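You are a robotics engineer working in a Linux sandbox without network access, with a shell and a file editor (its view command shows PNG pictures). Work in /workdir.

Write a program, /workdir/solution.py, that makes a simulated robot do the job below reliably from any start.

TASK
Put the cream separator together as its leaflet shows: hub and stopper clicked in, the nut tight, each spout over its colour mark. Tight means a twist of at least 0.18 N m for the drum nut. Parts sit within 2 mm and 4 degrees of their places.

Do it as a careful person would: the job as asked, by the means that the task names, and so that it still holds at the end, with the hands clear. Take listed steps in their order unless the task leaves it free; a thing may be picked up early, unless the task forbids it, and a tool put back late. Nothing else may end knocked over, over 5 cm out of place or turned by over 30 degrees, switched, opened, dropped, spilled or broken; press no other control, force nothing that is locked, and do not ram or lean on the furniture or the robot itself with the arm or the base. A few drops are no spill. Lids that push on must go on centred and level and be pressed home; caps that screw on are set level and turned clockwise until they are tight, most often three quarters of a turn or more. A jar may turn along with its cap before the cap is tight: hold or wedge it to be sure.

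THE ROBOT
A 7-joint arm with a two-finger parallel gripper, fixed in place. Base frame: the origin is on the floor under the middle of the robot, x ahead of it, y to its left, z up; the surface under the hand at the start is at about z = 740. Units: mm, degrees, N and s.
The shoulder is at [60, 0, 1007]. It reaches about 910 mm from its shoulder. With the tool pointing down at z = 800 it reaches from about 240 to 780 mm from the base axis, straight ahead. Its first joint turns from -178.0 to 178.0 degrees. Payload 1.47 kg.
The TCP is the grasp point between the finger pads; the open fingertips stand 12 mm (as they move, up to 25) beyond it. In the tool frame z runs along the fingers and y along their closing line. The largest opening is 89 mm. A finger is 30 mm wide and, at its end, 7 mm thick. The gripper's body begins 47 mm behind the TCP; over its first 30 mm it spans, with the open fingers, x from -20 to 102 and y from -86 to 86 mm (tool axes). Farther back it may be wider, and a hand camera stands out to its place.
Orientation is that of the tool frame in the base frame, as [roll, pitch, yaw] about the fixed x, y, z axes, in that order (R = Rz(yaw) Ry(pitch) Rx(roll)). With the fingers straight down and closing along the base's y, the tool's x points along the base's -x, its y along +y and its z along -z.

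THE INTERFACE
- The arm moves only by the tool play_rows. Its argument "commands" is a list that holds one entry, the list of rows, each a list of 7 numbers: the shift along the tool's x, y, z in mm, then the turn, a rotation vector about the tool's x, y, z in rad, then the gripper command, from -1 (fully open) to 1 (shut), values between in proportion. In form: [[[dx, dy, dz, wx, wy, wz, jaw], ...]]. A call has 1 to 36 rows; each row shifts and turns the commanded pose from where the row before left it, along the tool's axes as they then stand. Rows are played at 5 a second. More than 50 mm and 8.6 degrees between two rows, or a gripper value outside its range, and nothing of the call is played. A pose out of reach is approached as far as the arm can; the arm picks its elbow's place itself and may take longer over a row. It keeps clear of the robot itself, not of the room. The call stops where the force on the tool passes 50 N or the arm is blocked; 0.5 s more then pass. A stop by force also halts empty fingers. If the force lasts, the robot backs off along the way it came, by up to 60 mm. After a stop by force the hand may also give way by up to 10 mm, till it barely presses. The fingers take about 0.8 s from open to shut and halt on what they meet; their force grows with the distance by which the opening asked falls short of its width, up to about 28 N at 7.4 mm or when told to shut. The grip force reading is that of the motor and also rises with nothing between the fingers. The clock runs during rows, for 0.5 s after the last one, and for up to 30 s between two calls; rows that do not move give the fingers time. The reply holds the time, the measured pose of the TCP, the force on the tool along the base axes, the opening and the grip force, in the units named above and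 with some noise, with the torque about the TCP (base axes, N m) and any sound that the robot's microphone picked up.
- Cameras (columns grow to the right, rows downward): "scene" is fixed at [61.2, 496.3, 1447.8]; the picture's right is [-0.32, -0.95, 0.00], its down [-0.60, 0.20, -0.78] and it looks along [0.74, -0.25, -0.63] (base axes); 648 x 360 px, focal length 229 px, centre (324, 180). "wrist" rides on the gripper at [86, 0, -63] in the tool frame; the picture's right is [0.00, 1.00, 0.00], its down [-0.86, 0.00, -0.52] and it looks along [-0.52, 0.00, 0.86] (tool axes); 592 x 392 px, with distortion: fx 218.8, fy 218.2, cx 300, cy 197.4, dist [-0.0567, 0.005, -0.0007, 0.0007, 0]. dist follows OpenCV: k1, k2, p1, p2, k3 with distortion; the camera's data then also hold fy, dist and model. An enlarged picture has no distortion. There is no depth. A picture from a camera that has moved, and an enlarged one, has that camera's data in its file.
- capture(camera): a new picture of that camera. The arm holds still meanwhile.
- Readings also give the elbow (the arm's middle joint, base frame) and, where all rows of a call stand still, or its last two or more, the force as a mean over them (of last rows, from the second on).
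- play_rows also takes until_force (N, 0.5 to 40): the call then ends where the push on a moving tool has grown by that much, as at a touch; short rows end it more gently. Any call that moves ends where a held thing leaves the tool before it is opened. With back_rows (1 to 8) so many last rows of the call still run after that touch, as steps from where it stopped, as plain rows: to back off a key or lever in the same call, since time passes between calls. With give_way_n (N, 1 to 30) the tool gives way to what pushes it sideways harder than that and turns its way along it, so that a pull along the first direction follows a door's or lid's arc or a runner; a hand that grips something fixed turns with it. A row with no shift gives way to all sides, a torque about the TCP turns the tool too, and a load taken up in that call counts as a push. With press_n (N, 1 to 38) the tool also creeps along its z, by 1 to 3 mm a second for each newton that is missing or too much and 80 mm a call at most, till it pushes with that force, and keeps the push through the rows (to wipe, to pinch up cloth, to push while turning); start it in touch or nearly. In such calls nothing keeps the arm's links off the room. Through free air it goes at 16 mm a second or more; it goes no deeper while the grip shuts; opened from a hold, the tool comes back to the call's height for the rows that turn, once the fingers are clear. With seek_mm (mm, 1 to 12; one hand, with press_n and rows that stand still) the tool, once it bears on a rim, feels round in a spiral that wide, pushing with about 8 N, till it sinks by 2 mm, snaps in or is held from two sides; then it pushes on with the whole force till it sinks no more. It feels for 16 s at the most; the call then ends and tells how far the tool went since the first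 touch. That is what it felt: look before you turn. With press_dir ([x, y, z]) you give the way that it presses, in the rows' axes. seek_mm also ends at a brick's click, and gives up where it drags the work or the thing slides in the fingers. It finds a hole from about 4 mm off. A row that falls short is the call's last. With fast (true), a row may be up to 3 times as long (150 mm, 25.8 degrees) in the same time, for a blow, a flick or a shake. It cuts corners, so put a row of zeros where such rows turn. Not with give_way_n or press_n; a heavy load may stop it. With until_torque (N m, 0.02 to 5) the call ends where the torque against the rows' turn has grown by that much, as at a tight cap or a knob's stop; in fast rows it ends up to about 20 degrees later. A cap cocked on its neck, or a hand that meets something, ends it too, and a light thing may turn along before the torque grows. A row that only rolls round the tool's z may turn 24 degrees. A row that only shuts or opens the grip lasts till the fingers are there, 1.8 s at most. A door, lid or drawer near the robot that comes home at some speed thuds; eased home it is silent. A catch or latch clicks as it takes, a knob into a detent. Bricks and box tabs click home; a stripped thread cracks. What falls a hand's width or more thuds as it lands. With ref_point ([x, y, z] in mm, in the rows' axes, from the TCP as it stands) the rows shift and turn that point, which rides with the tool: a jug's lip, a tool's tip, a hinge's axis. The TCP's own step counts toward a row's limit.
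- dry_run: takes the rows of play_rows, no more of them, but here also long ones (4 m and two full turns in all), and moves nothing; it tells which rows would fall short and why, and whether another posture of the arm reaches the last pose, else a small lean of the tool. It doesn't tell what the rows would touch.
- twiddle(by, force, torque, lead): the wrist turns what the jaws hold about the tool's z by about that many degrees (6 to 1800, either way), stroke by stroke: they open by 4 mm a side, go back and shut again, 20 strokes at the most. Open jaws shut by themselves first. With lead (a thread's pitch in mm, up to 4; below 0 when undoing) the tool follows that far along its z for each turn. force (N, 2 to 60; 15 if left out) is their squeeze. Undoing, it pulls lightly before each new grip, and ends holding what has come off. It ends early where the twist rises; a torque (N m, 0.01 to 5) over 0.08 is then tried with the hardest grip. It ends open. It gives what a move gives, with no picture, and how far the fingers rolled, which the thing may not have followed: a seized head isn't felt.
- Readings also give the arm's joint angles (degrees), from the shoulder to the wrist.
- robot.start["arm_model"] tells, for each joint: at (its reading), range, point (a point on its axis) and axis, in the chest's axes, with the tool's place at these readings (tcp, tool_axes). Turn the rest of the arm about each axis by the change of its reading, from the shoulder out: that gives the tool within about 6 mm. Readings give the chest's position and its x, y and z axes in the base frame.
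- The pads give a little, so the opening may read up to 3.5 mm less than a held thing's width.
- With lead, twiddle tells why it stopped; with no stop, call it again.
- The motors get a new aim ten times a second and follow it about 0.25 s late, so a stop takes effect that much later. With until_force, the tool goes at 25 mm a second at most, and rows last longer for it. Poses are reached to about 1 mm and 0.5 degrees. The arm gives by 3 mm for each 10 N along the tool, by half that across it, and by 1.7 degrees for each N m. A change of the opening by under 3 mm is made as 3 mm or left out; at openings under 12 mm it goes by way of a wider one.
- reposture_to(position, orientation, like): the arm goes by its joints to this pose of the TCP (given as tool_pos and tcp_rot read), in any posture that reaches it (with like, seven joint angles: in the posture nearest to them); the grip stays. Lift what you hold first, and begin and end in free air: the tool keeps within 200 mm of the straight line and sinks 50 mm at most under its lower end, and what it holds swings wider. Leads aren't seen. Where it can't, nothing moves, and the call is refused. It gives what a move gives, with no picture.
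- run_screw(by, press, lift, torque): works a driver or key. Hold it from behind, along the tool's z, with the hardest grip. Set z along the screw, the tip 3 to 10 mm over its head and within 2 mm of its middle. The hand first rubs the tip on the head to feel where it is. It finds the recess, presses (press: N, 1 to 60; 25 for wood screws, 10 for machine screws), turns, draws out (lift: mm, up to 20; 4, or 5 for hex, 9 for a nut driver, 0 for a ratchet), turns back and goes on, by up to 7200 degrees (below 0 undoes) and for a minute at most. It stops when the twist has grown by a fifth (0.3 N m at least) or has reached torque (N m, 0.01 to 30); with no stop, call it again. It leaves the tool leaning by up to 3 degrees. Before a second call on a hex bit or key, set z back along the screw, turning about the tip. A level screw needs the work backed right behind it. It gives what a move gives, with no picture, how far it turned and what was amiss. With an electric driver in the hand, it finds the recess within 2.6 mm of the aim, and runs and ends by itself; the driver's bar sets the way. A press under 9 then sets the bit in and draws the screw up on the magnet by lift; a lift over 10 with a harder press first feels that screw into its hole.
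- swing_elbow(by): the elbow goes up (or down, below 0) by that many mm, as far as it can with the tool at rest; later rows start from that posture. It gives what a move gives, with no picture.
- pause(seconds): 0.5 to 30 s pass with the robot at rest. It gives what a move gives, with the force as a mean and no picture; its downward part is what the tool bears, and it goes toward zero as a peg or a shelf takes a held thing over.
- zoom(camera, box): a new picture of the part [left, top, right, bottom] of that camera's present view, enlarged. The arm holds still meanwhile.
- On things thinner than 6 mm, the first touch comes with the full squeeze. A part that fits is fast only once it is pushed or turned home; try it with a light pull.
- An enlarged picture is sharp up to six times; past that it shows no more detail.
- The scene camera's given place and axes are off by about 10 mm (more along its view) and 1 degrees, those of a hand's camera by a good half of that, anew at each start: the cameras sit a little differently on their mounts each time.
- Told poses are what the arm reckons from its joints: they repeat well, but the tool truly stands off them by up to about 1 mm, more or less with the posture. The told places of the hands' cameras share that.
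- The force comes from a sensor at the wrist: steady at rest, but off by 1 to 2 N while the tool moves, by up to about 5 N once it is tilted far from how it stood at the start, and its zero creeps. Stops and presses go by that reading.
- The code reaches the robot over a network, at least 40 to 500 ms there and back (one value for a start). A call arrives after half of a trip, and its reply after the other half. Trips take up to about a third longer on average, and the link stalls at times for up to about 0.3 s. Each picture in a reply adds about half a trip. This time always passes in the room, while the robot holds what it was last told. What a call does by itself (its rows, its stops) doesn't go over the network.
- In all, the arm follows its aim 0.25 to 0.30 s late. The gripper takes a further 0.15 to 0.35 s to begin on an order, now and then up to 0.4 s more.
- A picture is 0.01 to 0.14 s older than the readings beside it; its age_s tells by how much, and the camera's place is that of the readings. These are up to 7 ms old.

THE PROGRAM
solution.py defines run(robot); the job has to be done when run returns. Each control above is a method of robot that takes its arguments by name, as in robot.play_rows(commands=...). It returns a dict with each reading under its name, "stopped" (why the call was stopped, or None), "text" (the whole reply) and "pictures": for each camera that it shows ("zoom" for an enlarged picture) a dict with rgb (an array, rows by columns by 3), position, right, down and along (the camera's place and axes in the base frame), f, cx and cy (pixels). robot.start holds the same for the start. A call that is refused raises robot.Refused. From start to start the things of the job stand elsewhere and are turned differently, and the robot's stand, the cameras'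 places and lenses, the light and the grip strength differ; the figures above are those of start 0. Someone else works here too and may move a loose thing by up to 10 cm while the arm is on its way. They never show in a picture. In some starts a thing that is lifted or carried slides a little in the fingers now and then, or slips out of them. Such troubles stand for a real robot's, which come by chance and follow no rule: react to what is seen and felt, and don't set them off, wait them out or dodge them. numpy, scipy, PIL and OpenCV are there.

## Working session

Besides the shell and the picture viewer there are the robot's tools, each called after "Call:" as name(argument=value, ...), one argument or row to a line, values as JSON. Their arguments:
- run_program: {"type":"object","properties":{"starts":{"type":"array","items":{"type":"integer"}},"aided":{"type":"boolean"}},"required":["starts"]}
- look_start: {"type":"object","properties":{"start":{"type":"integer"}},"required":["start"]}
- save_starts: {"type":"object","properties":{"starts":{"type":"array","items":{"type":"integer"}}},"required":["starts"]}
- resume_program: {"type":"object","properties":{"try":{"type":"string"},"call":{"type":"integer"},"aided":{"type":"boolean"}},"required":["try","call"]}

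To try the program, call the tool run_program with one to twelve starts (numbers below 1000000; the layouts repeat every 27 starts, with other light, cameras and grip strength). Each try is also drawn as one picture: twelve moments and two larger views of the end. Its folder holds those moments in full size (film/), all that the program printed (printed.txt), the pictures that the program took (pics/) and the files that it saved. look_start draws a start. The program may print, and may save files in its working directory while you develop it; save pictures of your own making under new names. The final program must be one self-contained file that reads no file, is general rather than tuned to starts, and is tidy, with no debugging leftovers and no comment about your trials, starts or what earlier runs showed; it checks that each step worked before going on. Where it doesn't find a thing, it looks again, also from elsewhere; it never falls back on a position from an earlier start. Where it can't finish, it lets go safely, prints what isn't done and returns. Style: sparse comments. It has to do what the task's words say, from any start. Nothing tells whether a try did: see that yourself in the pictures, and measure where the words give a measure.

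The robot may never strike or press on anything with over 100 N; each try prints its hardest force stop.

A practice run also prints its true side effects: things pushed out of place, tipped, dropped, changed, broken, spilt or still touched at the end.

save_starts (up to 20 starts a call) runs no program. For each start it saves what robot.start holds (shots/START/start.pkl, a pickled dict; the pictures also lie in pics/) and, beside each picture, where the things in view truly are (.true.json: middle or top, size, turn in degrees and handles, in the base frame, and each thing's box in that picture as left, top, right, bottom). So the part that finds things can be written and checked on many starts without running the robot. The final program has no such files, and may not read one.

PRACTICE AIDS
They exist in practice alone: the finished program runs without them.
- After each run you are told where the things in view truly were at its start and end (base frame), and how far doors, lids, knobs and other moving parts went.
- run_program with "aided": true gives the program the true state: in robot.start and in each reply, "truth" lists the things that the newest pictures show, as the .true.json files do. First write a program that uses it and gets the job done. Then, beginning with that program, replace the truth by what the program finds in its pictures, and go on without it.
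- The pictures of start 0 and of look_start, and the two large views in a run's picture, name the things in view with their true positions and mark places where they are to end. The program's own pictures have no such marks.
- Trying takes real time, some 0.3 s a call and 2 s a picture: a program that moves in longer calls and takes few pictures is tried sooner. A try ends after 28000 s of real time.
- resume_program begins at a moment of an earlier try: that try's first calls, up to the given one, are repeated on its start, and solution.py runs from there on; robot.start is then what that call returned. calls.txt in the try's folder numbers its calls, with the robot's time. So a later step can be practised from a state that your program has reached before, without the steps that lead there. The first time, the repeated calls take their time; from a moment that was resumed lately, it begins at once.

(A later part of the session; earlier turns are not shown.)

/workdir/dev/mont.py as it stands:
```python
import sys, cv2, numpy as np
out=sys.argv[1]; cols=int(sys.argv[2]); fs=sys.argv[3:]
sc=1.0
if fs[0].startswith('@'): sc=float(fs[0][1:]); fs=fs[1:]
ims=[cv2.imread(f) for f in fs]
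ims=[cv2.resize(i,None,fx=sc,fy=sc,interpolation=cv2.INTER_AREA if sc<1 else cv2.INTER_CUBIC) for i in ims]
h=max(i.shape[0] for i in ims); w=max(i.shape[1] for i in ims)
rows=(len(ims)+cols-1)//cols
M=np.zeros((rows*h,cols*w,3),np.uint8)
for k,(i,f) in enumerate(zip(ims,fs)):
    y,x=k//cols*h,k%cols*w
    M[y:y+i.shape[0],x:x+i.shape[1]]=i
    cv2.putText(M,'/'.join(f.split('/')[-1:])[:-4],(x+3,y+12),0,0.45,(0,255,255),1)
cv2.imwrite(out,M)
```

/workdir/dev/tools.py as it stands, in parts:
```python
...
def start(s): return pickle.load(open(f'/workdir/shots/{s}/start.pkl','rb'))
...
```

View /workdir/start0/pics/000_scene.png

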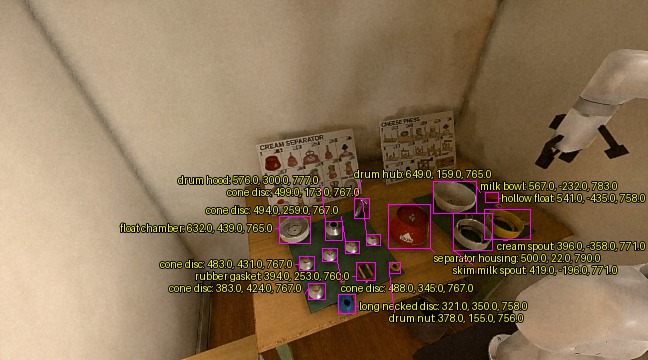

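```bash
cd /workdir && cat dev/bundle.py dev/v1.py dev/v2.py; cat summ.py; ls runs/012_start4 runs/006_start0 runs/009_start2 runs/010_start2; cat shots/0/pics/*scene.true.json | head -c 5000
```

```text
from tools import *
def bundle(make, par, free, insts, cams=(), reach=(3,2,2,1.5,1,1,.7,.6,.6,.6), psig=1.5, upright=False):
    """insts: list of [pose, views]; make(par)->Shape"""
    p0=dict(par); n=len(free); cams=list(cams)
    for now in reach:
        sh=make(par); dv=[]
        for k in free:
            q=dict(par); q[k]+=.01; dv.append((make(q).a-sh.a)/.01)
        dv=np.array(dv).reshape(n,len(sh.a),2)
        N=n+6*len(insts)+6*len(cams); H=np.zeros((N,N)); g=np.zeros(N); tot=[]
        for j,(po,views) in enumerate(insts):
            c=po(sh.middle)
            for v in views:
                p,d,e,w,cl=v.misfit(sh,po,now)
                if not len(p): continue
                l=po.local(p); rz=np.c_[np.hypot(l[:,0],l[:,1]),l[:,2]]; out=unit(l*[1,1,0])@po.R.T
                ab=sh.b-sh.a; t=np.clip(((rz[:,None]-sh.a)*ab).sum(-1)/(ab**2).sum(1),0,1)
                ds=norm(sh.a+t[...,None]*ab-rz[:,None]); i=ds.argmin(1); t=t[np.arange(len(i)),i]; on=ds.min(1)<.01
                dd=dv[:,i]*(1-t)[None,:,None]+dv[:,(i+1)%len(sh.a)]*t[None,:,None]
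                J=np.zeros((len(p),N))
                J[:,:n]=((dd[...,0]*(d*out).sum(1)+dd[...,1]*(d@po.axis))*on).T
                J[:,n+6*j:n+6*j+6]=np.c_[d,np.cross(p-c,d)]
                if v.camera in cams:
                    o=n+6*len(insts)+6*cams.index(v.camera); C=v.pose
                    J[:,o:o+6]=-np.c_[d@C.R,np.cross(p-C.p,d)@C.R]
                k=w*cl*robust(e,max(now,.6))/.1
                H+=J.T@(J*k[:,None]); g+=J.T@(k*e); tot.append((w*cl*np.exp(-(e/.4)**2/2)).sum()/w.sum())
            o=n+6*j; H[o:o+3,o:o+3]+=np.eye(3)*1e-3; H[o+3:o+6,o+3:o+6]+=np.eye(3)*(1e10 if upright else 1)+np.outer(po.axis,po.axis)*(1 if len(sh.lines) else 1e6)
        for i,k in enumerate(free): H[i,i]+=1/psig**2; g[i]-=(par[k]-p0[k])/psig**2
        for j,c in enumerate(cams):
            o=n+6*len(insts)+6*j; s=1/np.array([4,4,4,.01,.01,.01])**2; H[o:o+6,o:o+6]+=np.diag(s); g[o:o+6]-=s*np.r_[c.fix.p,rotvec(c.fix.R)]
        x=np.linalg.solve(H,g)
        for i,k in enumerate(free): par[k]+=x[i]
        for j,it in enumerate(insts):
            y=x[n+6*j:n+6*j+6]; it[0]=it[0].turned(spin(y[3:]),it[0](sh.middle)).shifted(y[:3])
        for j,c in enumerate(cams):
            y=x[n+6*len(insts)+6*j:][:6]; c.fix=c.fix*Pose(y[:3],spin(y[3:]))
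    print({k:round(float(par[k]),1) for k in free}, np.round(tot,2))
    return make(par)
from bundle import *
sets=[(4,sorted(glob.glob('../runs/012_start4/hou?.pkl')),[540,23]),(7,sorted(glob.glob('../runs/012_start7/hou?.pkl')),[314,419]),(9,sorted(glob.glob('../runs/012_start9/hou?.pkl')),[371,393]),(0,sorted(glob.glob('../runs/007_start0/[hs]*.pkl')),[500,22])]
par=dict(R=76,zb=6,ro=57.5,zs=80,zr=96,ri=54.5,zf=80,rc=10,zc=86,rp=4,zp=100,ch=1)
def make(p):
    p=type('o',(),p); return Shape('h','red',[(0,0),(p.R,0),(p.R,p.zb),(p.ro,p.zs),(p.ro,p.zr),(p.ri,p.zr),(p.ri,p.zf),(p.rc,p.zf),(p.rc,p.zc),(p.rp,p.zc),(p.rp,p.zp-p.ch),(p.rp-p.ch,p.zp),(0,p.zp)])
insts=[];cams=[]
for s,fs,xy in sets:
    cam=Camera(start(s)); V=[View(pickle.load(open(f,'rb')),cam,88.8) for f in fs]
    insts.append([Pose([*xy,740]),V]); cams.append(cam)
bundle(make,par,[],insts,cams,(10,10,6,6,4,3,2),upright=True)
sh=bundle(make,par,[k for k in par if k!='zp'],insts,cams,(3,3,2,2,2,1.5,1.5,1,1,1,.7,.6,.6,.6),upright=True,psig=3)
for c,(po,V) in zip(cams,insts): print(po.p.round(1),c.fix.p.round(1),np.degrees(rotvec(c.fix.R)).round(2))
pickle.dump({s[0]:(c.fix.p,c.fix.R) for s,c in zip(sets,cams)},open('fix.pkl','wb'))
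po,V=insts[3]
grid([overlay(V[i],[(sh,po)],3,640) for i in (3,5,9)]+[overlay(insts[j][1][i],[(sh,insts[j][0])],3,640) for j,i in ((0,0),(1,2),(2,3))],3)
from bundle import *
import itertools
fx=pickle.load(open('fix.pkl','rb'))
cam0=Camera(start(0)); cam0.fix=Pose(*fx[0]); cam2=Camera(start(2))
def sview(f):
    pic=pickle.load(open(f,'rb')); v=View(pic,Camera(start(2)),pic['width']); v.tool=Pose(pic['tp'],pic['tR']); v.hand=hand_boxes(pic['width'])[:13]+np.array([-3,3])[:,None]; return v
def wview(n): return [View(pickle.load(open(f'../runs/006_start0/{n}{j}.pkl','rb')),cam0,88.8) for j in (0,1)]
def best(sh,poses,V,reach,slack=(30,30,30,30)):
    r=[fit(sh,p,V,reach,slack) for p in poses]; p=max(r,key=lambda x:x[1])[0]
    return fit(sh,p,V,reach/2,slack)[0]
def around(po,s,R=None): return [po.shifted(np.array(d)*s@(R.T if R is not None else np.eye(3))) for d in itertools.product((-1,0,1),(-1,0,1),(0,))]
def side(sh,f,loc,s=5,reach=5):
    v=sview(f); po=v.tool*loc
    # remove the scene camera's offset by search
    return [best(sh,[po.shifted(v.pose.R@[i*s,j*s,0]) for i in range(-3,4) for j in range(-3,4)],[v],reach),[v]]
FL=turn(X_AXIS,180)
def O(p): return type('o',(),p)
def flat(sh,n,c,tilts=(0,),reach=4):
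    V=wview(n); ps=[]
    for t in tilts:
        for a in (range(0,360,30) if t else (0,)):
            R=turn(heading(a),t); ps+=[Pose(np.array(c)-R@sh.middle,R)]
    return [best(sh,ps,V,reach),V]
ims=[];lab=[]
def go(name,make,par,fixed,insts,**kw):
    print(name,end=' ')
    sh=bundle(make,par,[k for k in par if k not in fixed],insts,**kw)
    for po,V in insts:
        for v in V[-1:]: ims.append(overlay(v,[(sh,po)],3,384)); lab.append(name)
    print('   ',insts[-1][0](sh.middle).round(1),round(insts[-1][0].tilt,1))
R9='../runs/009_start2/'; R10='../runs/010_start2/'
which=sys.argv[1]
if which=='a':
    def mk(p): p=O(p); return Shape('','',[(p.ri,0),(25,0),(25,p.zb),(p.rs,p.zs),(p.rn,p.zs),(p.rn,p.H),(p.rh,p.H),(p.rh,p.zu),(p.ru,p.zu)])
    par=dict(ri=23.5,zb=2.5,rs=13.3,zs=16,rn=12.4,H=18,rh=9.6,zu=14,ru=12); sh=mk(par)
    go('disc',mk,par,[],[side(sh,R9+f'disc_{t}.pkl',Pose([0,0,19.6],FL)) for t in (0,40)]+[flat(sh,'cone_disc',[483,431,767])])
    par=dict(par,H=24); sh=mk(par)
    go('blue',mk,par,[],[side(sh,R9+f'blue_{t}.pkl',Pose([0,0,39],FL)) for t in (0,40)]+[flat(sh,'long_necked_disc',[321,350,758],(15,))])
    def mk(p): p=O(p); return Shape('','',[(p.ri,0),(31,0),(31,p.zb),(p.rn,p.zs),(p.rn,p.H),(p.rh,p.H),(p.rh,p.zs-1),(p.ri,p.zu)])
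    par=dict(ri=27.5,zb=30,zs=45,rn=17,H=54,rh=13.5,zu=29); sh=mk(par)
    go('hood',mk,par,[],[side(sh,R9+f'hood_{t}.pkl',Pose([0,0,39],FL)) for t in (0,40)]+[flat(sh,'drum_hood',[576,300,777])])
    def mk(p): p=O(p); return Shape('','',[(0,0),(p.R-p.c,0),(p.R,p.c),(p.R,p.H-p.c),(p.R-p.c,p.H),(0,p.H)])
    par=dict(R=24,c=2,H=16); sh=mk(par)
    go('float',mk,par,['R'],[side(sh,R9+f'float_{t}.pkl',Pose([0,0,25],FL)) for t in (0,40)]+[flat(sh,'hollow_float',[541,-435,758])])
    def mk(p): p=O(p); return Shape('','',[(p.r,0),(p.R,0),(p.R,p.H),(p.r,p.H)])
    par=dict(R=17,r=8.2,H=12); go('nut',mk,par,[],[flat(mk(par),'drum_nut',[378,155,756])])
    par=dict(R=31,r=27,H=4); go('gasket',mk,par,[],[flat(mk(par),'rubber_gasket',[394,253,760])])
    grid(ims,5,labels=lab)
if which=='b':
    def SP(p): return [(p.si,0),(p.so-p.c,0),(p.so,p.c),(p.so,p.zs),(57.5,p.zs)]
    sp=dict(si=47.5,so=53,c=2.5,zs=6)
    def mk(p): p=O(p); return Shape('','',[(p.r0,p.zs),(p.si,p.zs)]+SP(p)+[(57.5,p.H),(p.ri,p.H),(p.ri,p.zf),(p.r1,p.zf),(p.r1,p.z1),(p.r0,p.z1)])
    par=dict(sp,r0=33,H=42,ri=54.5,zf=9,r1=36,z1=20); sh=mk(par)
    go('spout',mk,par,[],[side(sh,R9+f'cream_{t}.pkl',Pose([0,-55.5,46],FL)) for t in (0,40)]+[flat(sh,'cream_spout',[396,-358,771]-27.5*heading(-98)),flat(sh,'skim_milk_spout',[419,-196,771]-27.5*heading(-40))],reach=(4,3,3,2,2,1.5,1,1,.7,.6,.6),psig=3)
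    def mk(p): p=O(p); return Shape('','',[(0,p.zs),(p.si,p.zs)]+SP(p)+[(57.5,p.H),(p.ri,p.H),(p.ri,p.zf),(p.r1,p.zf),(p.r1,p.z1),(p.r0,p.z1),(p.r0,p.zf),(0,p.zf)])
    par=dict(sp,r0=25.5,H=32,ri=54.5,zf=9,r1=28,z1=15); sh=mk(par)
    go('chamber',mk,par,[],[side(sh,R10+f'cham_{t}.pkl',Pose([0,55.5,39],FL)) for t in (0,1,2)]+[flat(sh,'float_chamber',[632,439,765],(8,))],reach=(4,3,3,2,2,1.5,1,1,.7,.6,.6),psig=3)
    def mk(p): p=O(p); return Shape('','',[(0,p.zs),(p.si,p.zs)]+SP(p)+[(80,p.zk),(80,p.H),(p.ri,p.H),(p.ri,p.zk+1),(p.rf,p.zf),(p.r1,p.zf),(p.r1,p.z1),(p.r0,p.z1),(p.r0,p.zf),(0,p.zf)])
    par=dict(sp,r0=6,H=66,ri=77,zf=9,r1=11,z1=28,zk=46,rf=55); sh=mk(par)
    go('bowl',mk,par,[],[side(sh,R9+f'bowl_{t}.pkl',Pose([0,0,39.6],FL)) for t in (0,40)]+[flat(sh,'milk_bowl',[567,-232,783])],reach=(4,3,3,2,2,1.5,1,1,.7,.6,.6),psig=3)
    def mk(p): p=O(p); return Shape('','',[(4.2,16),(4.2,1),(5,0),(31,0),(31,p.z1),(p.r2,p.z1),(p.r2,p.z2),(p.r3,p.z2),(p.r3,p.z3),(p.r4,p.z3),(p.r4,p.z4),(p.r5,p.z4),(p.r5,p.H),(0,p.H),(0,16)])
    par=dict(z1=7,r2=26,z2=10,r3=12,z3=24,r4=9,z4=60,r5=8,H=80); sh=mk(par)
    Rh=swing(UP,unit([-1,0,.17]))
    go('hub',mk,par,[],[side(sh,R10+f'hub_{t}.pkl',Pose([64,0,7],Rh)) for t in (2,3)]+[flat(sh,'drum_hub',[649,159,765],(100,),6)])
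    def mk(p): p=O(p); return Shape('','',[(0,0),(p.r1-p.c,0),(p.r1,p.c),(p.r1,p.z1),(p.r2,p.z1),(p.r2,p.z2),(p.r3,p.z2),(p.r3,p.z3),(11-p.d,p.z3),(11,p.z3+p.d),(11,70-p.e),(11-p.e,70),(0,70)])
    par=dict(r1=5.5,c=2,z1=13,r2=9,z2=17,r3=5,z3=50,d=2.5,e=2.5); sh=mk(par)
    Rh=swing(UP,unit([-.85,0,-.52]))
    go('stopper',mk,par,[],[side(sh,R10+f'stop_{t}.pkl',Pose([32,0,38],Rh)) for t in (0,1)]+[flat(sh,'milk_stopper',[658,-404,755],(98,),6)])
    grid(ims,5,labels=lab)
import json,pickle,sys,numpy as np,collections
A=collections.defaultdict(list)
for s in range(0,27):
    d=pickle.load(open(f'shots/{s}/start.pkl','rb'))
    t=json.load(open(f'shots/{s}/pics/000_scene.true.json'))['things']+json.load(open(f'shots/{s}/pics/000_wrist.true.json'))['things']
    seen=set()
    for x in t:
        k=(x['name'],tuple(x['centre']))
        if k in seen: continue
        seen.add(k); A[x['name']].append((s,x))
    print(s,d['tool_pos'],d['tcp_rot'],d['joint angles'],len(seen))
for n,l in A.items():
    print(n,l[0][1]['size'],len(l))
    if n!='cone disc':
        print('   ',' '.join('%d:r%d,a%d,z%d,t%d'%(s,np.hypot(x['centre'][0]-60,x['centre'][1]),np.degrees(np.arctan2(x['centre'][1],x['centre'][0]-60)),x['centre'][2],x['tilt'])+(',y%d'%x['yaw'] if 'hous' in n else '') for s,x in l))
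    else:
        print(collections.Counter((int(x['centre'][2]),x['tilt']) for s,x in l))
runs/006_start0:
calls.txt
cone_disc0.pkl
cone_disc0.png
cone_disc1.pkl
cone_disc1.png
cream_spout0.pkl
cream_spout0.png
cream_spout1.pkl
cream_spout1.png
drum_hood0.pkl
drum_hood0.png
drum_hood1.pkl
drum_hood1.png
drum_hub0.pkl
drum_hub0.png
drum_hub1.pkl
drum_hub1.png
drum_nut0.pkl
drum_nut0.png
drum_nut1.pkl
drum_nut1.png
film
film.png
float_chamber0.pkl
float_chamber0.png
float_chamber1.pkl
float_chamber1.png
hollow_float0.pkl
hollow_float0.png
hollow_float1.pkl
hollow_float1.png
leafs0.pkl
leafs0.png
leafs1.pkl
leafs1.png
long_necked_disc0.pkl
long_necked_disc0.png
long_necked_disc1.pkl
long_necked_disc1.png
milk_bowl0.pkl
milk_bowl0.png
milk_bowl1.pkl
milk_bowl1.png
milk_stopper0.pkl
milk_stopper0.png
milk_stopper1.pkl
milk_stopper1.png
pics
printed.txt
rubber_gasket0.pkl
rubber_gasket0.png
rubber_gasket1.pkl
rubber_gasket1.png
separator_housing0.pkl
separator_housing0.png
separator_housing1.pkl
separator_housing1.png
skim_milk_spout0.pkl
skim_milk_spout0.png
skim_milk_spout1.pkl
skim_milk_spout1.png
solution.py

runs/009_start2:
blue_0.pkl
blue_0.png
blue_40.pkl
blue_40.png
blue_hand.pkl
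blue_hand.png
bowl_0.pkl
bowl_0.png
bowl_40.pkl
bowl_40.png
bowl_hand.pkl
bowl_hand.png
calls.txt
cream_0.pkl
cream_0.png
cream_40.pkl
cream_40.png
cream_hand.pkl
cream_hand.png
disc_0.pkl
disc_0.png
disc_40.pkl
disc_40.png
disc_hand.pkl
disc_hand.png
film
film.png
float_0.pkl
float_0.png
float_40.pkl
float_40.png
float_hand.pkl
float_hand.png
hood_0.pkl
hood_0.png
hood_40.pkl
hood_40.png
hood_hand.pkl
hood_hand.png
pics
printed.txt
solution.py

runs/010_start2:
calls.txt
cham_0.pkl
cham_0.png
cham_1.pkl
cham_1.png
cham_2.pkl
cham_2.png
cham_hand.pkl
cham_hand.png
film
film.png
hub_0.pkl
hub_0.png
hub_2.pkl
hub_2.png
hub_3.pkl
hub_3.png
hub_hand.pkl
hub_hand.png
pics
printed.txt
solution.py
stop_0.pkl
stop_0.png
stop_1.pkl
stop_1.png
stop_hand.pkl
stop_hand.png

runs/012_start4:
calls.txt
film
film.png
hou0.pkl
hou0.png
hou1.pkl
hou1.png
hou2.pkl
hou2.png
hou3.pkl
hou3.png
pics
printed.txt
sc.pkl
sc.png
solution.py
sv+21.pkl
sv+21.png
sv+54.pkl
sv+54.png
sv+87.pkl
sv+87.png
sv-12.pkl
sv-12.png
sv-45.pkl
sv-45.png
truth.pkl
{"time_s": 0.0, "things": [{"name": "separator housing", "centre": [500.0, 22.0, 790.0], "size": [152.0, 153.0, 100.0], "yaw": -88.0, "tilt": 0, "foot_top_z": [740.0, 840.0], "box": [388, 204, 430, 248]}, {"name": "rubber gasket", "centre": [394.0, 253.0, 760.0], "size": [62.0, 62.0, 4.0], "yaw": -86.0, "tilt": 0, "foot_top_z": [758.0, 762.0], "box": [356, 262, 375, 280]}, {"name": "cone disc", "centre": [483.0, 431.0, 767.0], "size": [50.0, 50.0, 18.0], "yaw": -86.0, "tilt": 0, "foot_top_z": [758.0, 776.0], "box": [299, 256, 314, 270]}, {"name": "cone disc", "centre": [488.0, 345.0, 767.0], "size": [50.0, 50.0, 18.0], "yaw": -86.0, "tilt": 0, "foot_top_z": [758.0, 776.0], "box": [322, 248, 337, 261]}, {"name": "cone disc", "centre": [494.0, 259.0, 767.0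], "size": [50.0, 50.0, 18.0], "yaw": -86.0, "tilt": 0, "foot_top_z": [758.0, 776.0], "box": [345, 241, 359, 253]}, {"name": "cone disc", "centre": [499.0, 173.0, 767.0], "size": [50.0, 50.0, 18.0], "yaw": -86.0, "tilt": 0, "foot_top_z": [758.0, 776.0], "box": [366, 234, 380, 245]}, {"name": "cone disc", "centre": [383.0, 424.0, 767.0], "size": [50.0, 50.0, 18.0], "yaw": -86.0, "tilt": 0, "foot_top_z": [758.0, 776.0], "box": [308, 283, 325, 299]}, {"name": "long necked disc", "centre": [321.0, 350.0, 758.0], "size": [50.0, 50.0, 24.0], "yaw": 26.0, "tilt": 15, "foot_top_z": [738.0, 778.0], "box": [338, 294, 355, 313]}, {"name": "drum hood", "centre": [576.0, 300.0, 777.0], "size": [62.0, 62.0, 54.0], "yaw": -124.0, "tilt": 0, "foot_top_z": [750.0, 804.0], "box": [325, 221, 342, 240]}, {"name": "skim milk spout", "centre": [419.0, -196.0, 771.0], "size": [115.0, 170.0, 42.0], "yaw": 50.0, "tilt": 0, "foot_top_z": [750.0, 792.0], "box": [453, 213, 492, 250]}, {"name": "cream spout", "centre": [396.0, -358.0, 771.0], "size": [115.0, 170.0, 42.0], "yaw": -8.0, "tilt": 0, "foot_top_z": [750.0, 792.0], "box": [484, 209, 530, 239]}, {"name": "float chamber", "centre": [632.0, 439.0, 765.0], "size": [115.0, 115.0, 32.0], "yaw": 68.0, "tilt": 8, "foot_top_z": [739.0, 791.0], "box": [279, 216, 310, 243]}, {"name": "hollow float", "centre": [541.0, -435.0, 758.0], "size": [48.0, 48.0, 16.0], "yaw": -53.0, "tilt": 0, "foot_top_z": [750.0, 766.0], "box": [485, 192, 498, 202]}, {"name": "milk bowl", "centre": [567.0, -232.0, 783.0], "size": [160.0, 160.0, 66.0], "yaw": -88.0, "tilt": 0, "foot_top_z": [750.0, 816.0], "box": [433, 181, 476, 213]}, {"name": "drum hub", "centre": [649.0, 159.0, 765.0], "size": [62.0, 62.0, 80.0], "yaw": 137.0, "tilt": 100, "foot_top_z": [727.0, 802.0], "box":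 [354, 198, 369, 218]}, {"name": "drum nut", "centre": [378.0, 155.0, 756.0], "size": [34.0, 34.0, 12.0], "yaw": 79.0, "tilt": 0, "foot_top_z": [750.0, 762.0], "box": [389, 262, 400, 273]}]}
```

```bash
cd /workdir && python dev/mont.py /tmp/m.png 3 runs/012_start4/sv-45.png runs/012_start4/sv-12.png runs/012_start4/sv+21.png runs/012_start4/sv+54.png runs/012_start4/sv+87.png runs/012_start4/hou0.png; python dev/mont.py /tmp/m2.png 4 @0.8 runs/006_start0/{cone_disc1,cream_spout1,skim_milk_spout1,drum_hood1,drum_hub1,drum_nut1,float_chamber1,hollow_float1,long_necked_disc1,milk_bowl1,milk_stopper1,rubber_gasket1}.png
```

```text
(no output)
```

View /tmp/m.png

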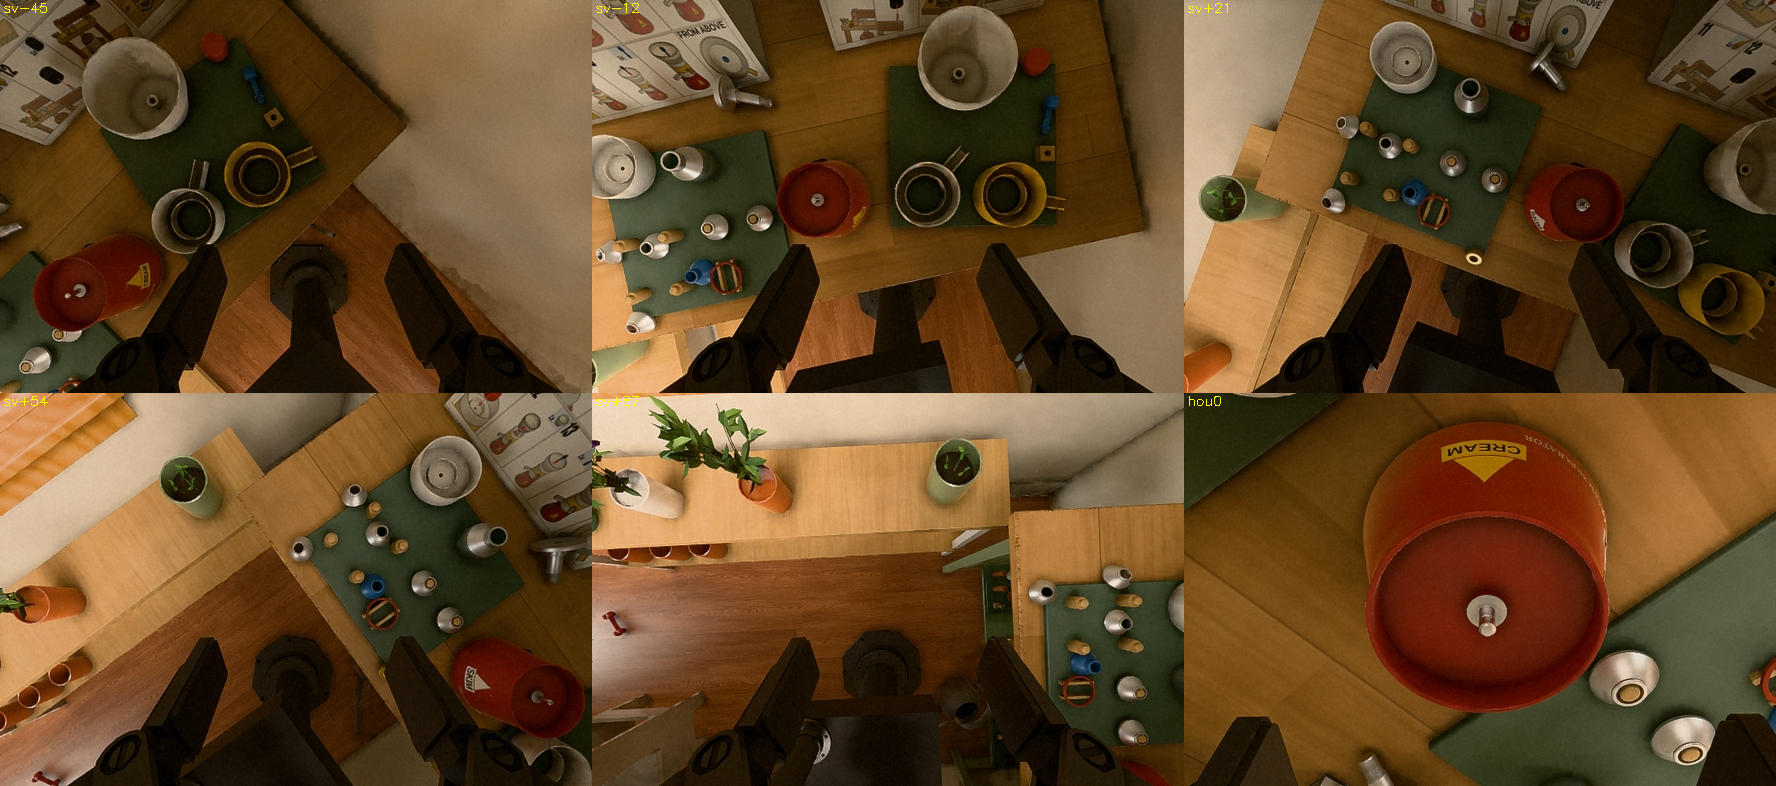

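View /tmp/m2.png

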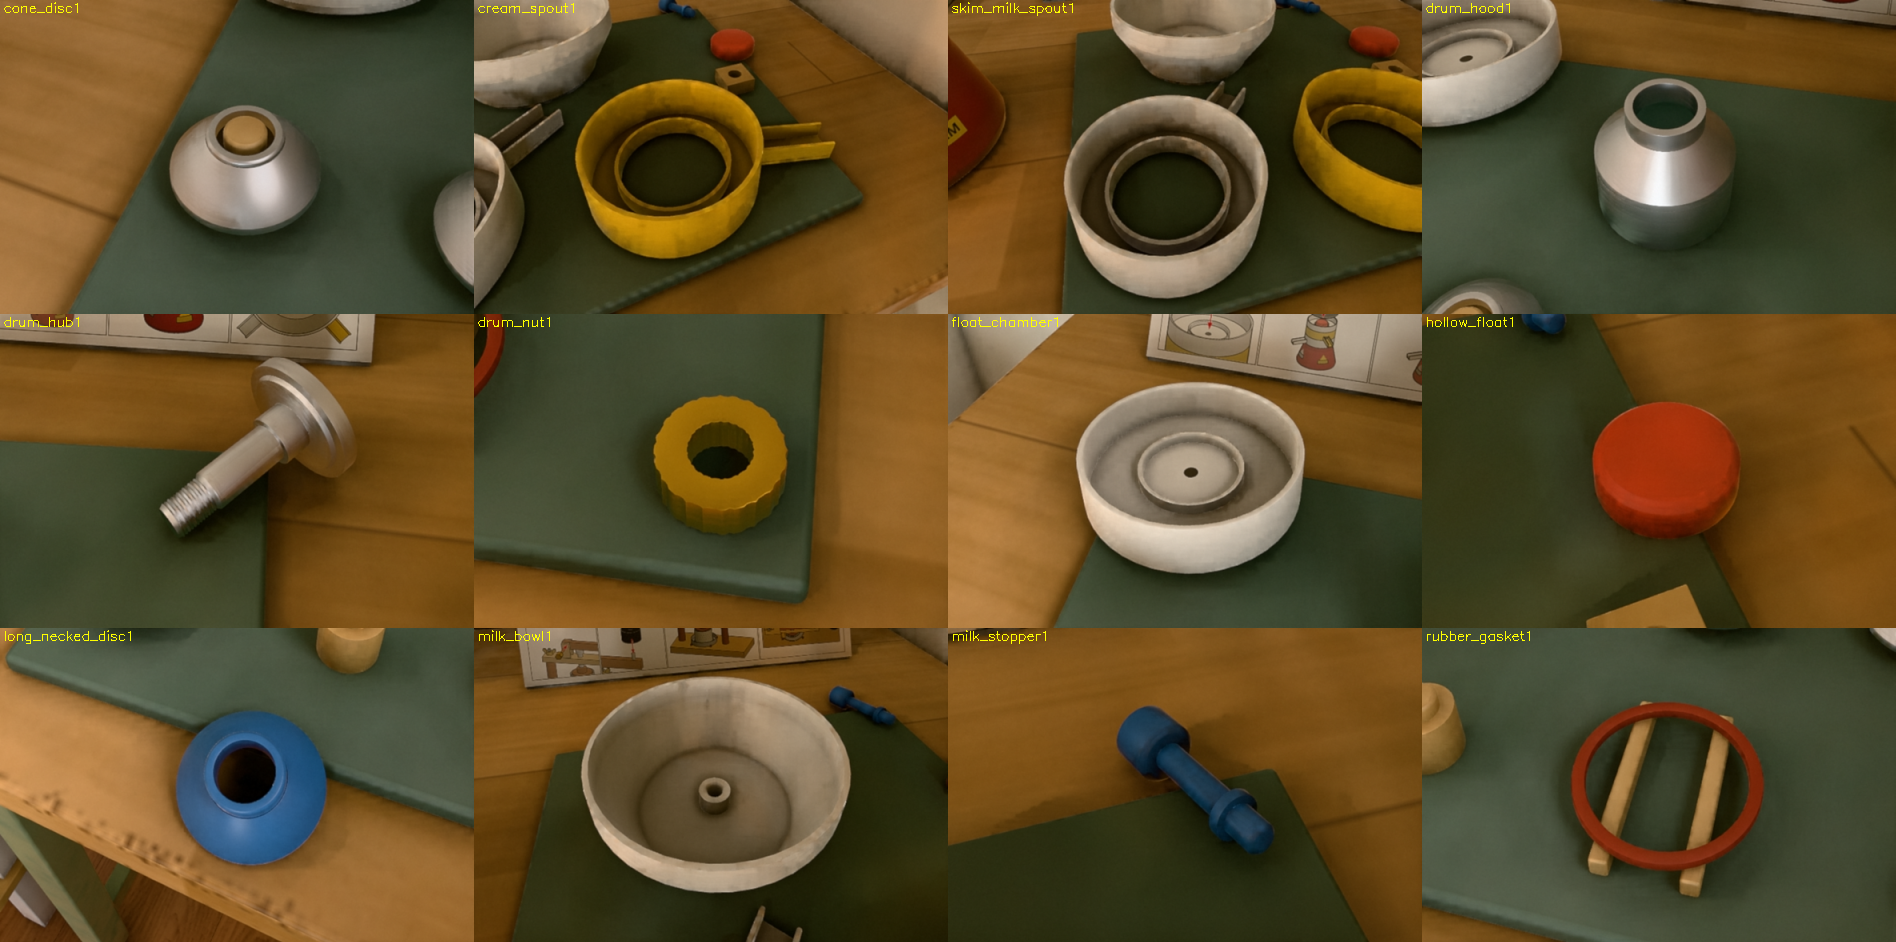

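```bash
cd /workdir && python - <<'E'
import json,numpy as np
for s in (10,13,20):
    t=json.load(open(f'shots/{s}/pics/000_scene.true.json'))['things']+json.load(open(f'shots/{s}/pics/000_wrist.true.json'))['things']
    seen=set(); print('start',s)
    for x in t:
        k=(x['name'],tuple(x['centre']))
        if k in seen: continue
        seen.add(k); c=x['centre']; print('  ',x['name'],c,'r%d'%np.hypot(c[0]-60,c[1]),x['yaw'],x['tilt'])
E
cat runs/010_start2/printed.txt | tail -30; cat runs/010_start2/solution.py | tail -50
```

```text
start 10
   separator housing [490.0, 15.0, 790.0] r430 -90.0 0
   rubber gasket [425.0, 274.0, 760.0] r456 -96.0 0
   cone disc [515.0, 483.0, 757.0] r663 -14.0 19
   cone disc [483.0, 264.0, 759.0] r498 27.0 0
   cone disc [580.0, 252.0, 759.0] r577 170.0 0
   cone disc [516.0, 178.0, 767.0] r489 -96.0 0
   cone disc [401.0, 478.0, 756.0] r587 -75.0 16
   long necked disc [434.0, 360.0, 770.0] r519 -96.0 0
   drum hood [669.0, 258.0, 777.0] r661 104.0 0
   skim milk spout [402.0, -219.0, 771.0] r406 54.0 0
   cream spout [391.0, -382.0, 771.0] r505 -4.0 0
   float chamber [659.0, 441.0, 766.0] r743 85.0 0
   hollow float [670.0, -381.0, 754.0] r719 86.0 17
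   milk bowl [552.0, -245.0, 783.0] r549 -84.0 0
   drum hub [626.0, 171.0, 790.0] r591 -96.0 0
   drum nut [398.0, 161.0, 756.0] r374 -117.0 0
start 13
   separator housing [422.0, 375.0, 790.0] r521 -44.0 0
   rubber gasket [168.0, 438.0, 760.0] r451 -43.0 0
   cone disc [291.0, 571.0, 759.0] r615 -56.0 0
   cone disc [211.0, 540.0, 759.0] r560 77.0 0
   cone disc [299.0, 453.0, 767.0] r512 -43.0 0
   cone disc [13.0, 503.0, 757.0] r505 -114.0 20
   long necked disc [105.0, 497.0, 770.0] r499 -43.0 0
   drum hood [346.0, 655.0, 775.0] r714 -9.0 18
   skim milk spout [495.0, 156.0, 771.0] r462 98.0 0
   cream spout [600.0, 31.0, 771.0] r540 40.0 0
   float chamber [178.0, 741.0, 764.0] r750 104.0 9
   hollow float [765.0, 139.0, 758.0] r718 -148.0 0
   milk bowl [621.0, 241.0, 783.0] r610 -40.0 0
   drum hub [371.0, 537.0, 790.0] r620 -43.0 0
   drum nut [226.0, 337.0, 756.0] r375 -155.0 0
   milk stopper [774.0, 227.0, 755.0] r749 9.0 98
start 20
   separator housing [435.0, -27.0, 790.0] r375 -88.0 0
   rubber gasket [330.0, 200.0, 760.0] r336 -91.0 0
   cone disc [432.0, 370.0, 767.0] r524 -90.0 0
   cone disc [370.0, 290.0, 759.0] r424 76.0 0
   cone disc [431.0, 198.0, 767.0] r420 -90.0 0
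   cone disc [430.0, 112.0, 767.0] r386 -90.0 0
   cone disc [357.0, 150.0, 759.0] r332 134.0 0
   long necked disc [264.0, 266.0, 758.0] r335 -140.0 15
   drum hood [541.0, 211.0, 777.0] r525 -90.0 0
   skim milk spout [351.0, -225.0, 771.0] r367 48.0 0
   cream spout [324.0, -386.0, 771.0] r467 -10.0 0
   float chamber [601.0, 356.0, 765.0] r647 69.0 11
   hollow float [473.0, -483.0, 754.0] r635 1.0 18
   milk bowl [601.0, -207.0, 781.0] r579 -90.0 9
   drum hub [540.0, 116.0, 790.0] r493 -90.0 0
   drum nut [280.0, 64.0, 751.0] r229 -168.0 20
[{'name': 'drum hub', 'centre': [631.0, 115.0, 764.0], 'size': [62.0, 62.0, 80.0], 'yaw': 120.0, 'tilt': 100, 'foot_top_z': [722.0, 807.0]}, {'name': 'drum nut', 'centre': [380.0, 88.0, 755.0], 'size': [34.0, 34.0, 12.0], 'yaw': -38.0, 'tilt': 37, 'foot_top_z': [736.0, 774.0]}]
hub stopped in row 1: the held thing left the tool; the commanded pose is now the measured one 9.4 [626.9, 111.8, 778.8] [179.9, -0.3, 30.2] F [0.6, 0.1, 1.8] [0.01, 0.01, -0.01] w 17.5 27.6 [9, 34, 1, 102, -1, 43, -18] 
hub lifted None 11.4 [626.8, 111.5, 960.7] [179.9, -0.2, 30.2] F [-0.3, -0.1, -1.1] [-0.02, 0.0, 0.0] w 17.5 27.9 [9, 21, 2, 90, 0, 68, -18] 
it found no way there; nothing moved
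stop None 39.9 [657.3, -476.7, 768.7] [179.9, -30.1, -56.1] F [0.7, 0.5, 4.7] [0.08, 0.07, -0.03] w 21.4 27.7 [-36, 57, -1, 74, -22, 21, 37] 
stop lifted None 42.1 [525.3, -382.0, 956.0] [179.7, -29.8, -56.0] F [0.3, 0.1, 0.2] [0.02, 0.06, -0.03] w 21.4 27.8 [-36, 9, -1, 117, -21, 25, 34] 
cham None 70.3 [597.2, 371.7, 787.0] [-179.9, -0.1, 120.2] F [-0.3, 0.3, 0.1] [-0.06, -0.02, -0.01] w 4.3 26.6 [33, 47, 1, 77, -1, 55, -84] 
cham lifted None 72.2 [477.2, 296.6, 960.5] [-180.0, -0.1, 120.2] F [-0.1, 0.0, -0.5] [-0.02, 0.01, -0.01] w 4.3 26.6 [31, 8, 3, 107, 0, 63, -84] 
    u = np.clip(u, w / k / 2, w - w / k / 2); v = np.clip(v, h / k / 2, h - h / k / 2)
    return robot.zoom(camera=cam, box=[int(u - w / k / 2), int(v - h / k / 2), int(u + w / k / 2), int(v + h / k / 2)])['pictures']['zoom']

def save(name, pic, a=None):
    cv2.imwrite(name + '.png', pic['rgb'][..., ::-1])
    if a is not None: pic = dict(pic, tp=a.p, tR=a.R, width=a.d['grip_width'])
    pickle.dump(pic, open(name + '.pkl', 'wb'))

CAMP = np.array([86., 0, -63]); CAMA = np.array([-0.52, 0, 0.86]) / np.hypot(.52, .86)
def look_pose(P, yaw, pitch, dist, off=0):
    R = down(yaw, pitch)
    a = Rot.from_euler('y', -off, degrees=True).apply(CAMA)
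    return np.array(P, float) - R @ a * dist - R @ CAMP, R
def wrist_pic(a):
    pic = dict(a.r.start['pictures']['wrist']); R0 = rpy(a.r.start['tcp_rot']); p0 = np.array(a.r.start['tool_pos'])
    pic['position'] = a.p + a.R @ R0.T @ (pic['position'] - p0)
    for k in ('right', 'down', 'along'): pic[k] = a.R @ R0.T @ pic[k]
    return pic
def tip(w): return np.sqrt(55**2-(w/2-9)**2)-30.04
def jw(w): return 1-2*w/88.8
def run(robot):
    a = Arm(robot)
    sc = robot.start['pictures']['scene']
    P=sc['position']+np.array([0,0,-180])+unit(sc['along']*[1,1,0])*330
    v=unit(P-sc['position'])
    def tr(nm):
        d = robot.capture(camera='scene')
        return [t for t in d['truth'] if t['name']==nm]
    print(robot.start['truth'][-2:])
    def show(nm, c, k, Rs):
        loc = a.R.T @ (c - a.p); p0, R0 = a.p.copy(), a.R.copy()
        a.go(p0*[1,1,0]+[0,0,960] if np.hypot(p0[0]-60,p0[1])<600 else p0*[.8,.8,0]+[0,0,960]); p1=a.p.copy(); a.show(nm+' lifted')
        save(nm+'_hand', robot.capture(camera='wrist')['pictures']['wrist'], a)
        for t,Q in enumerate(Rs):
            z = unit(np.cross(v, -sc['right'])); z = z if z[2] < 0 else -z
            R = np.c_[v, np.cross(z, v), z] @ Q
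            try: a.jump(P - R @ loc, R)
            except robot.Refused as e: print(e); continue
            save(nm+'_%d'%t, zoom_at(robot, sc, P, k, 'scene'), a)
        a.jump(p1, R0); a.go(p0+[0,0,40]); a.go(p0+[0,0,.5], step=10)
    def pick(nm, c, g, ztip, R, w0, w1, k, Rs):
        p = np.array([g[0], g[1], ztip]) - R[:,2]* tip(w1)
        a.jump(p*([1,1,0] if np.hypot(p[0]-60,p[1])<600 else [.8,.8,0])+[0,0,930], R); a.go(p-R[:,2]*70, R, jaw=jw(w0)); a.go(p, R, step=15); a.grip(1); a.show(nm)
        show(nm, np.array(c, float), k, Rs)
        a.grip(jw(w0)); a.go(a.p-a.R[:,2]*80); a.go(a.p*[.85,.85,0]+[0,0,930])
    Y=[0,1,0]
    pick('hub', [631,115,764], [631,115]+5*heading(210)[:2], 754, down(30), 50, 18, 5, [turn(Y,0), turn(UP,180), turn(UP,130), turn(Y,-50)@turn(UP,90)])
    pick('stop', [663,-487,750], [663,-487], 743, down(-56,30), 50, 12, 6, [turn(Y,-50)@turn(UP,90), turn(Y,-50)@turn(UP,50)])
    u = heading(30)
    pick('cham', [645,399,764], np.array([645,399])-55.5*u[:2], 762, down(120), 30, 4, 4, [turn(UP,180), turn(Y,-40)@turn(UP,180), turn(Y,40)@turn(UP,180)])
```

```bash
cd /workdir && python - <<'E'
import json,numpy as np
for s in range(27):
    t=json.load(open(f'shots/{s}/pics/000_scene.true.json'))['things']+json.load(open(f'shots/{s}/pics/000_wrist.true.json'))['things']
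    seen={(x['name'],tuple(x['centre'])) for x in t}
    print(s,sum(n=='cone disc' for n,c in seen),len(seen),end=' | ')
import pickle
d=pickle.load(open('shots/0/start.pkl','rb')); print(); print(d.keys()); print(d['arm_model']); print(d['text'])
E
python - <<'E'
import cv2
im=cv2.imread('/workdir/runs/006_start0/leafs0.png'); im2=cv2.imread('/workdir/runs/006_start0/leafs1.png')
import numpy as np
cv2.imwrite('/tmp/m.png',np.hstack([cv2.resize(im,None,fx=1.6,fy=1.6),cv2.resize(im2,None,fx=1.6,fy=1.6)]))
E
```

```text
0 5 16 | 1 5 16 | 2 5 16 | 3 5 16 | 4 5 16 | 5 5 16 | 6 5 16 | 7 5 16 | 8 5 16 | 9 5 16 | 10 5 16 | 11 5 16 | 12 5 16 | 13 4 16 | 14 5 16 | 15 5 16 | 16 5 16 | 17 5 16 | 18 5 16 | 19 5 16 | 20 5 16 | 21 5 16 | 22 5 16 | 23 5 16 | 24 5 16 | 25 5 16 | 26 5 16 | 
dict_keys(['stopped', 'text', 'time_s', 'tool_pos', 'tcp_rot', 'wrist_force', 'wrist_torque', 'grip_width', 'grasp_force', 'joint angles', 'elbow', 'chest position', 'chest axes', 'pictures', 'arm_model'])
{'at': [-21.31, -6.43, -21.49, 104.84, -2.32, 81.28, 137.71], 'range': [[-175.0, 175.0], [-116.0, 118.0], [-175.0, 175.0], [-3.0, 181.0], [-175.0, 175.0], [-95.0, 178.0], [-175.0, 175.0]], 'point': [[60.0, 0.0, 0.0], [60.0, 0.0, 0.0], [29.4, 11.9, 291.2], [67.6, -23.6, 296.6], [324.5, -261.9, 320.5], [324.5, -261.9, 320.5], [380.6, -312.8, 223.3]], 'axis': [[0.0, 0.0, 1.0], [0.3635, 0.9316, 0.0], [-0.1044, 0.0407, 0.9937], [0.6774, 0.7345, 0.0411], [0.7306, -0.6652, -0.1538], [0.6733, 0.7393, 0.001], [-0.0009, 0.0022, -1.0]], 'slides': [False, False, False, False, False, False, False], 'tcp': [380.5, -312.5, 73.5], 'tool_axes': [[-1.0, 0.0006, 0.0009], [0.0006, 1.0, 0.0022], [-0.0009, 0.0022, -1.0]]}
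time_s: 0.0
tool_pos: [380.2, -312.8, 1080.4]
tcp_rot: [179.9, -0.1, -180.0]
wrist_force: [0.0, 0.0, 0.0]
wrist_torque: [0.0, 0.0, 0.0]
grip_width: 88.7
grasp_force: 0.1
joint angles: [-21.3, -6.4, -21.5, 104.8, -2.3, 81.3, 137.7]
elbow: [68.0, -23.8, 1304.1]
chest position: [0.0, -0.0, 1007.2]
chest axes: [[1.0, -0.0002, 0.0], [0.0002, 1.0, 0.0], [0.0, 0.0, 1.0]]
```

View /tmp/m.png

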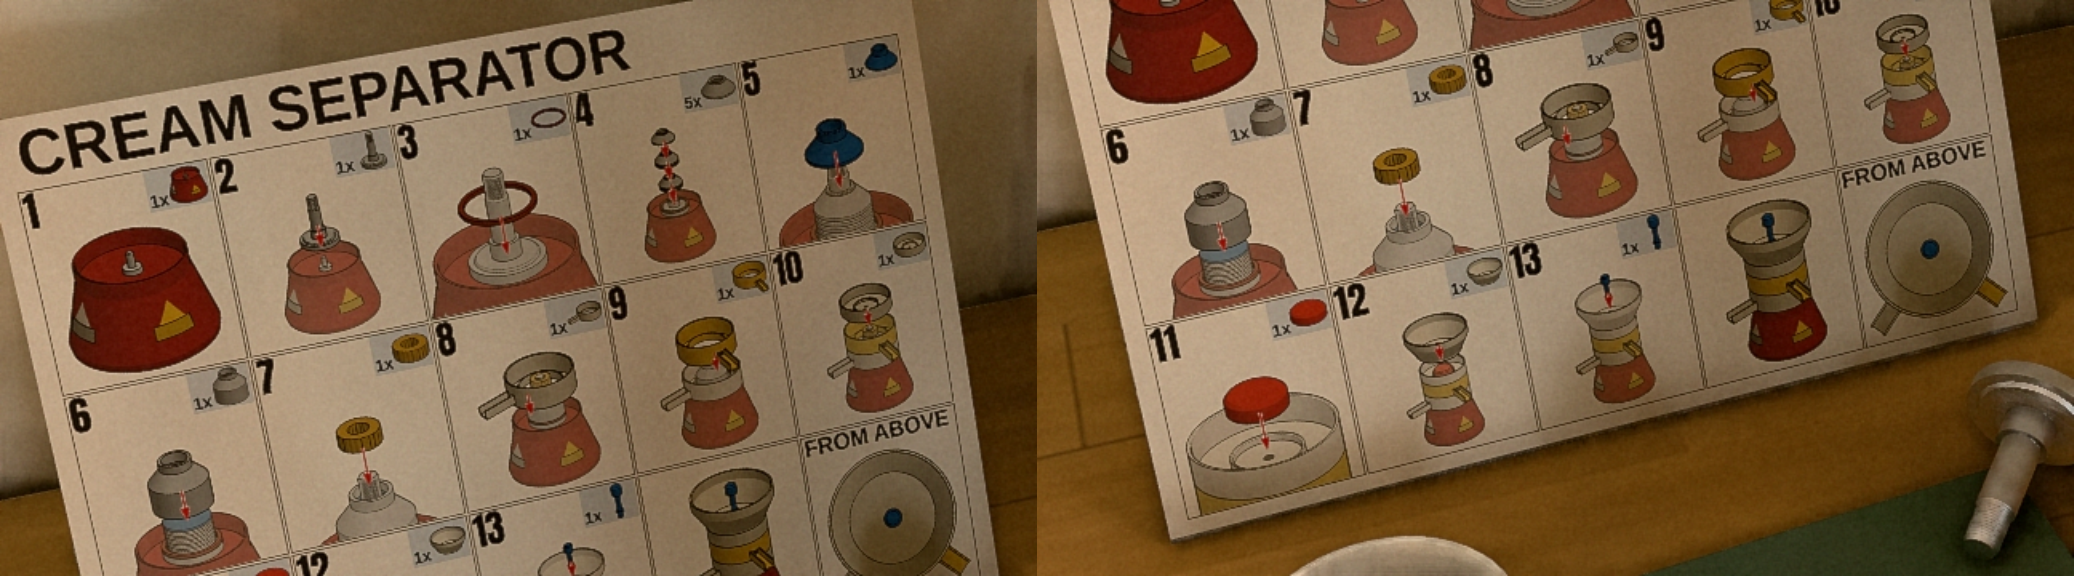

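Call:
look_start(
  start=13,
)

```text
time_s: 0.0
tool_pos: [440.9, 301.4, 1017.0]
tcp_rot: [180.0, -0.1, 180.0]
wrist_force: [0.0, 0.0, 0.0]
wrist_torque: [0.0, 0.0, 0.0]
grip_width: 88.8
grasp_force: 0.0
joint angles: [35.3, 1.6, 3.1, 106.8, 0.0, 71.7, -141.6]
elbow: [107.8, 36.8, 1297.9]
chest position: [-0.2, 0.0, 1006.9]
chest axes: [[1.0, 0.0004, 0.0], [-0.0004, 1.0, 0.0], [0.0, 0.0, 1.0]]
pictures: runs/013_start13/pics/000_scene.png, runs/013_start13/pics/000_wrist.png
```

```bash
cd /workdir && python dev/mont.py /tmp/m.png 2 @1.6 shots/13/pics/000_scene.png shots/13/pics/000_wrist.png; python - <<'E'
import json
for c in ('scene','wrist'):
    print([(x['name'],x['centre']) for x in json.load(open(f'/workdir/shots/13/pics/000_{c}.true.json'))['things']])
E
```

```text
[('separator housing', [422.0, 375.0, 790.0]), ('rubber gasket', [168.0, 438.0, 760.0]), ('cone disc', [291.0, 571.0, 759.0]), ('cone disc', [211.0, 540.0, 759.0]), ('cone disc', [299.0, 453.0, 767.0]), ('cone disc', [13.0, 503.0, 757.0]), ('long necked disc', [105.0, 497.0, 770.0]), ('drum hood', [346.0, 655.0, 775.0]), ('skim milk spout', [495.0, 156.0, 771.0]), ('cream spout', [600.0, 31.0, 771.0]), ('float chamber', [178.0, 741.0, 764.0]), ('hollow float', [765.0, 139.0, 758.0]), ('milk bowl', [621.0, 241.0, 783.0]), ('drum hub', [371.0, 537.0, 790.0]), ('drum nut', [226.0, 337.0, 756.0]), ('milk stopper', [774.0, 227.0, 755.0])]
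[('separator housing', [422.0, 375.0, 790.0]), ('rubber gasket', [168.0, 438.0, 760.0]), ('cone disc', [291.0, 571.0, 759.0]), ('cone disc', [211.0, 540.0, 759.0]), ('cone disc', [299.0, 453.0, 767.0]), ('cone disc', [13.0, 503.0, 757.0]), ('long necked disc', [105.0, 497.0, 770.0]), ('drum hood', [346.0, 655.0, 775.0]), ('skim milk spout', [495.0, 156.0, 771.0]), ('cream spout', [600.0, 31.0, 771.0]), ('float chamber', [178.0, 741.0, 764.0]), ('hollow float', [765.0, 139.0, 758.0]), ('milk bowl', [621.0, 241.0, 783.0]), ('drum hub', [371.0, 537.0, 790.0]), ('drum nut', [226.0, 337.0, 756.0]), ('milk stopper', [774.0, 227.0, 755.0])]
```

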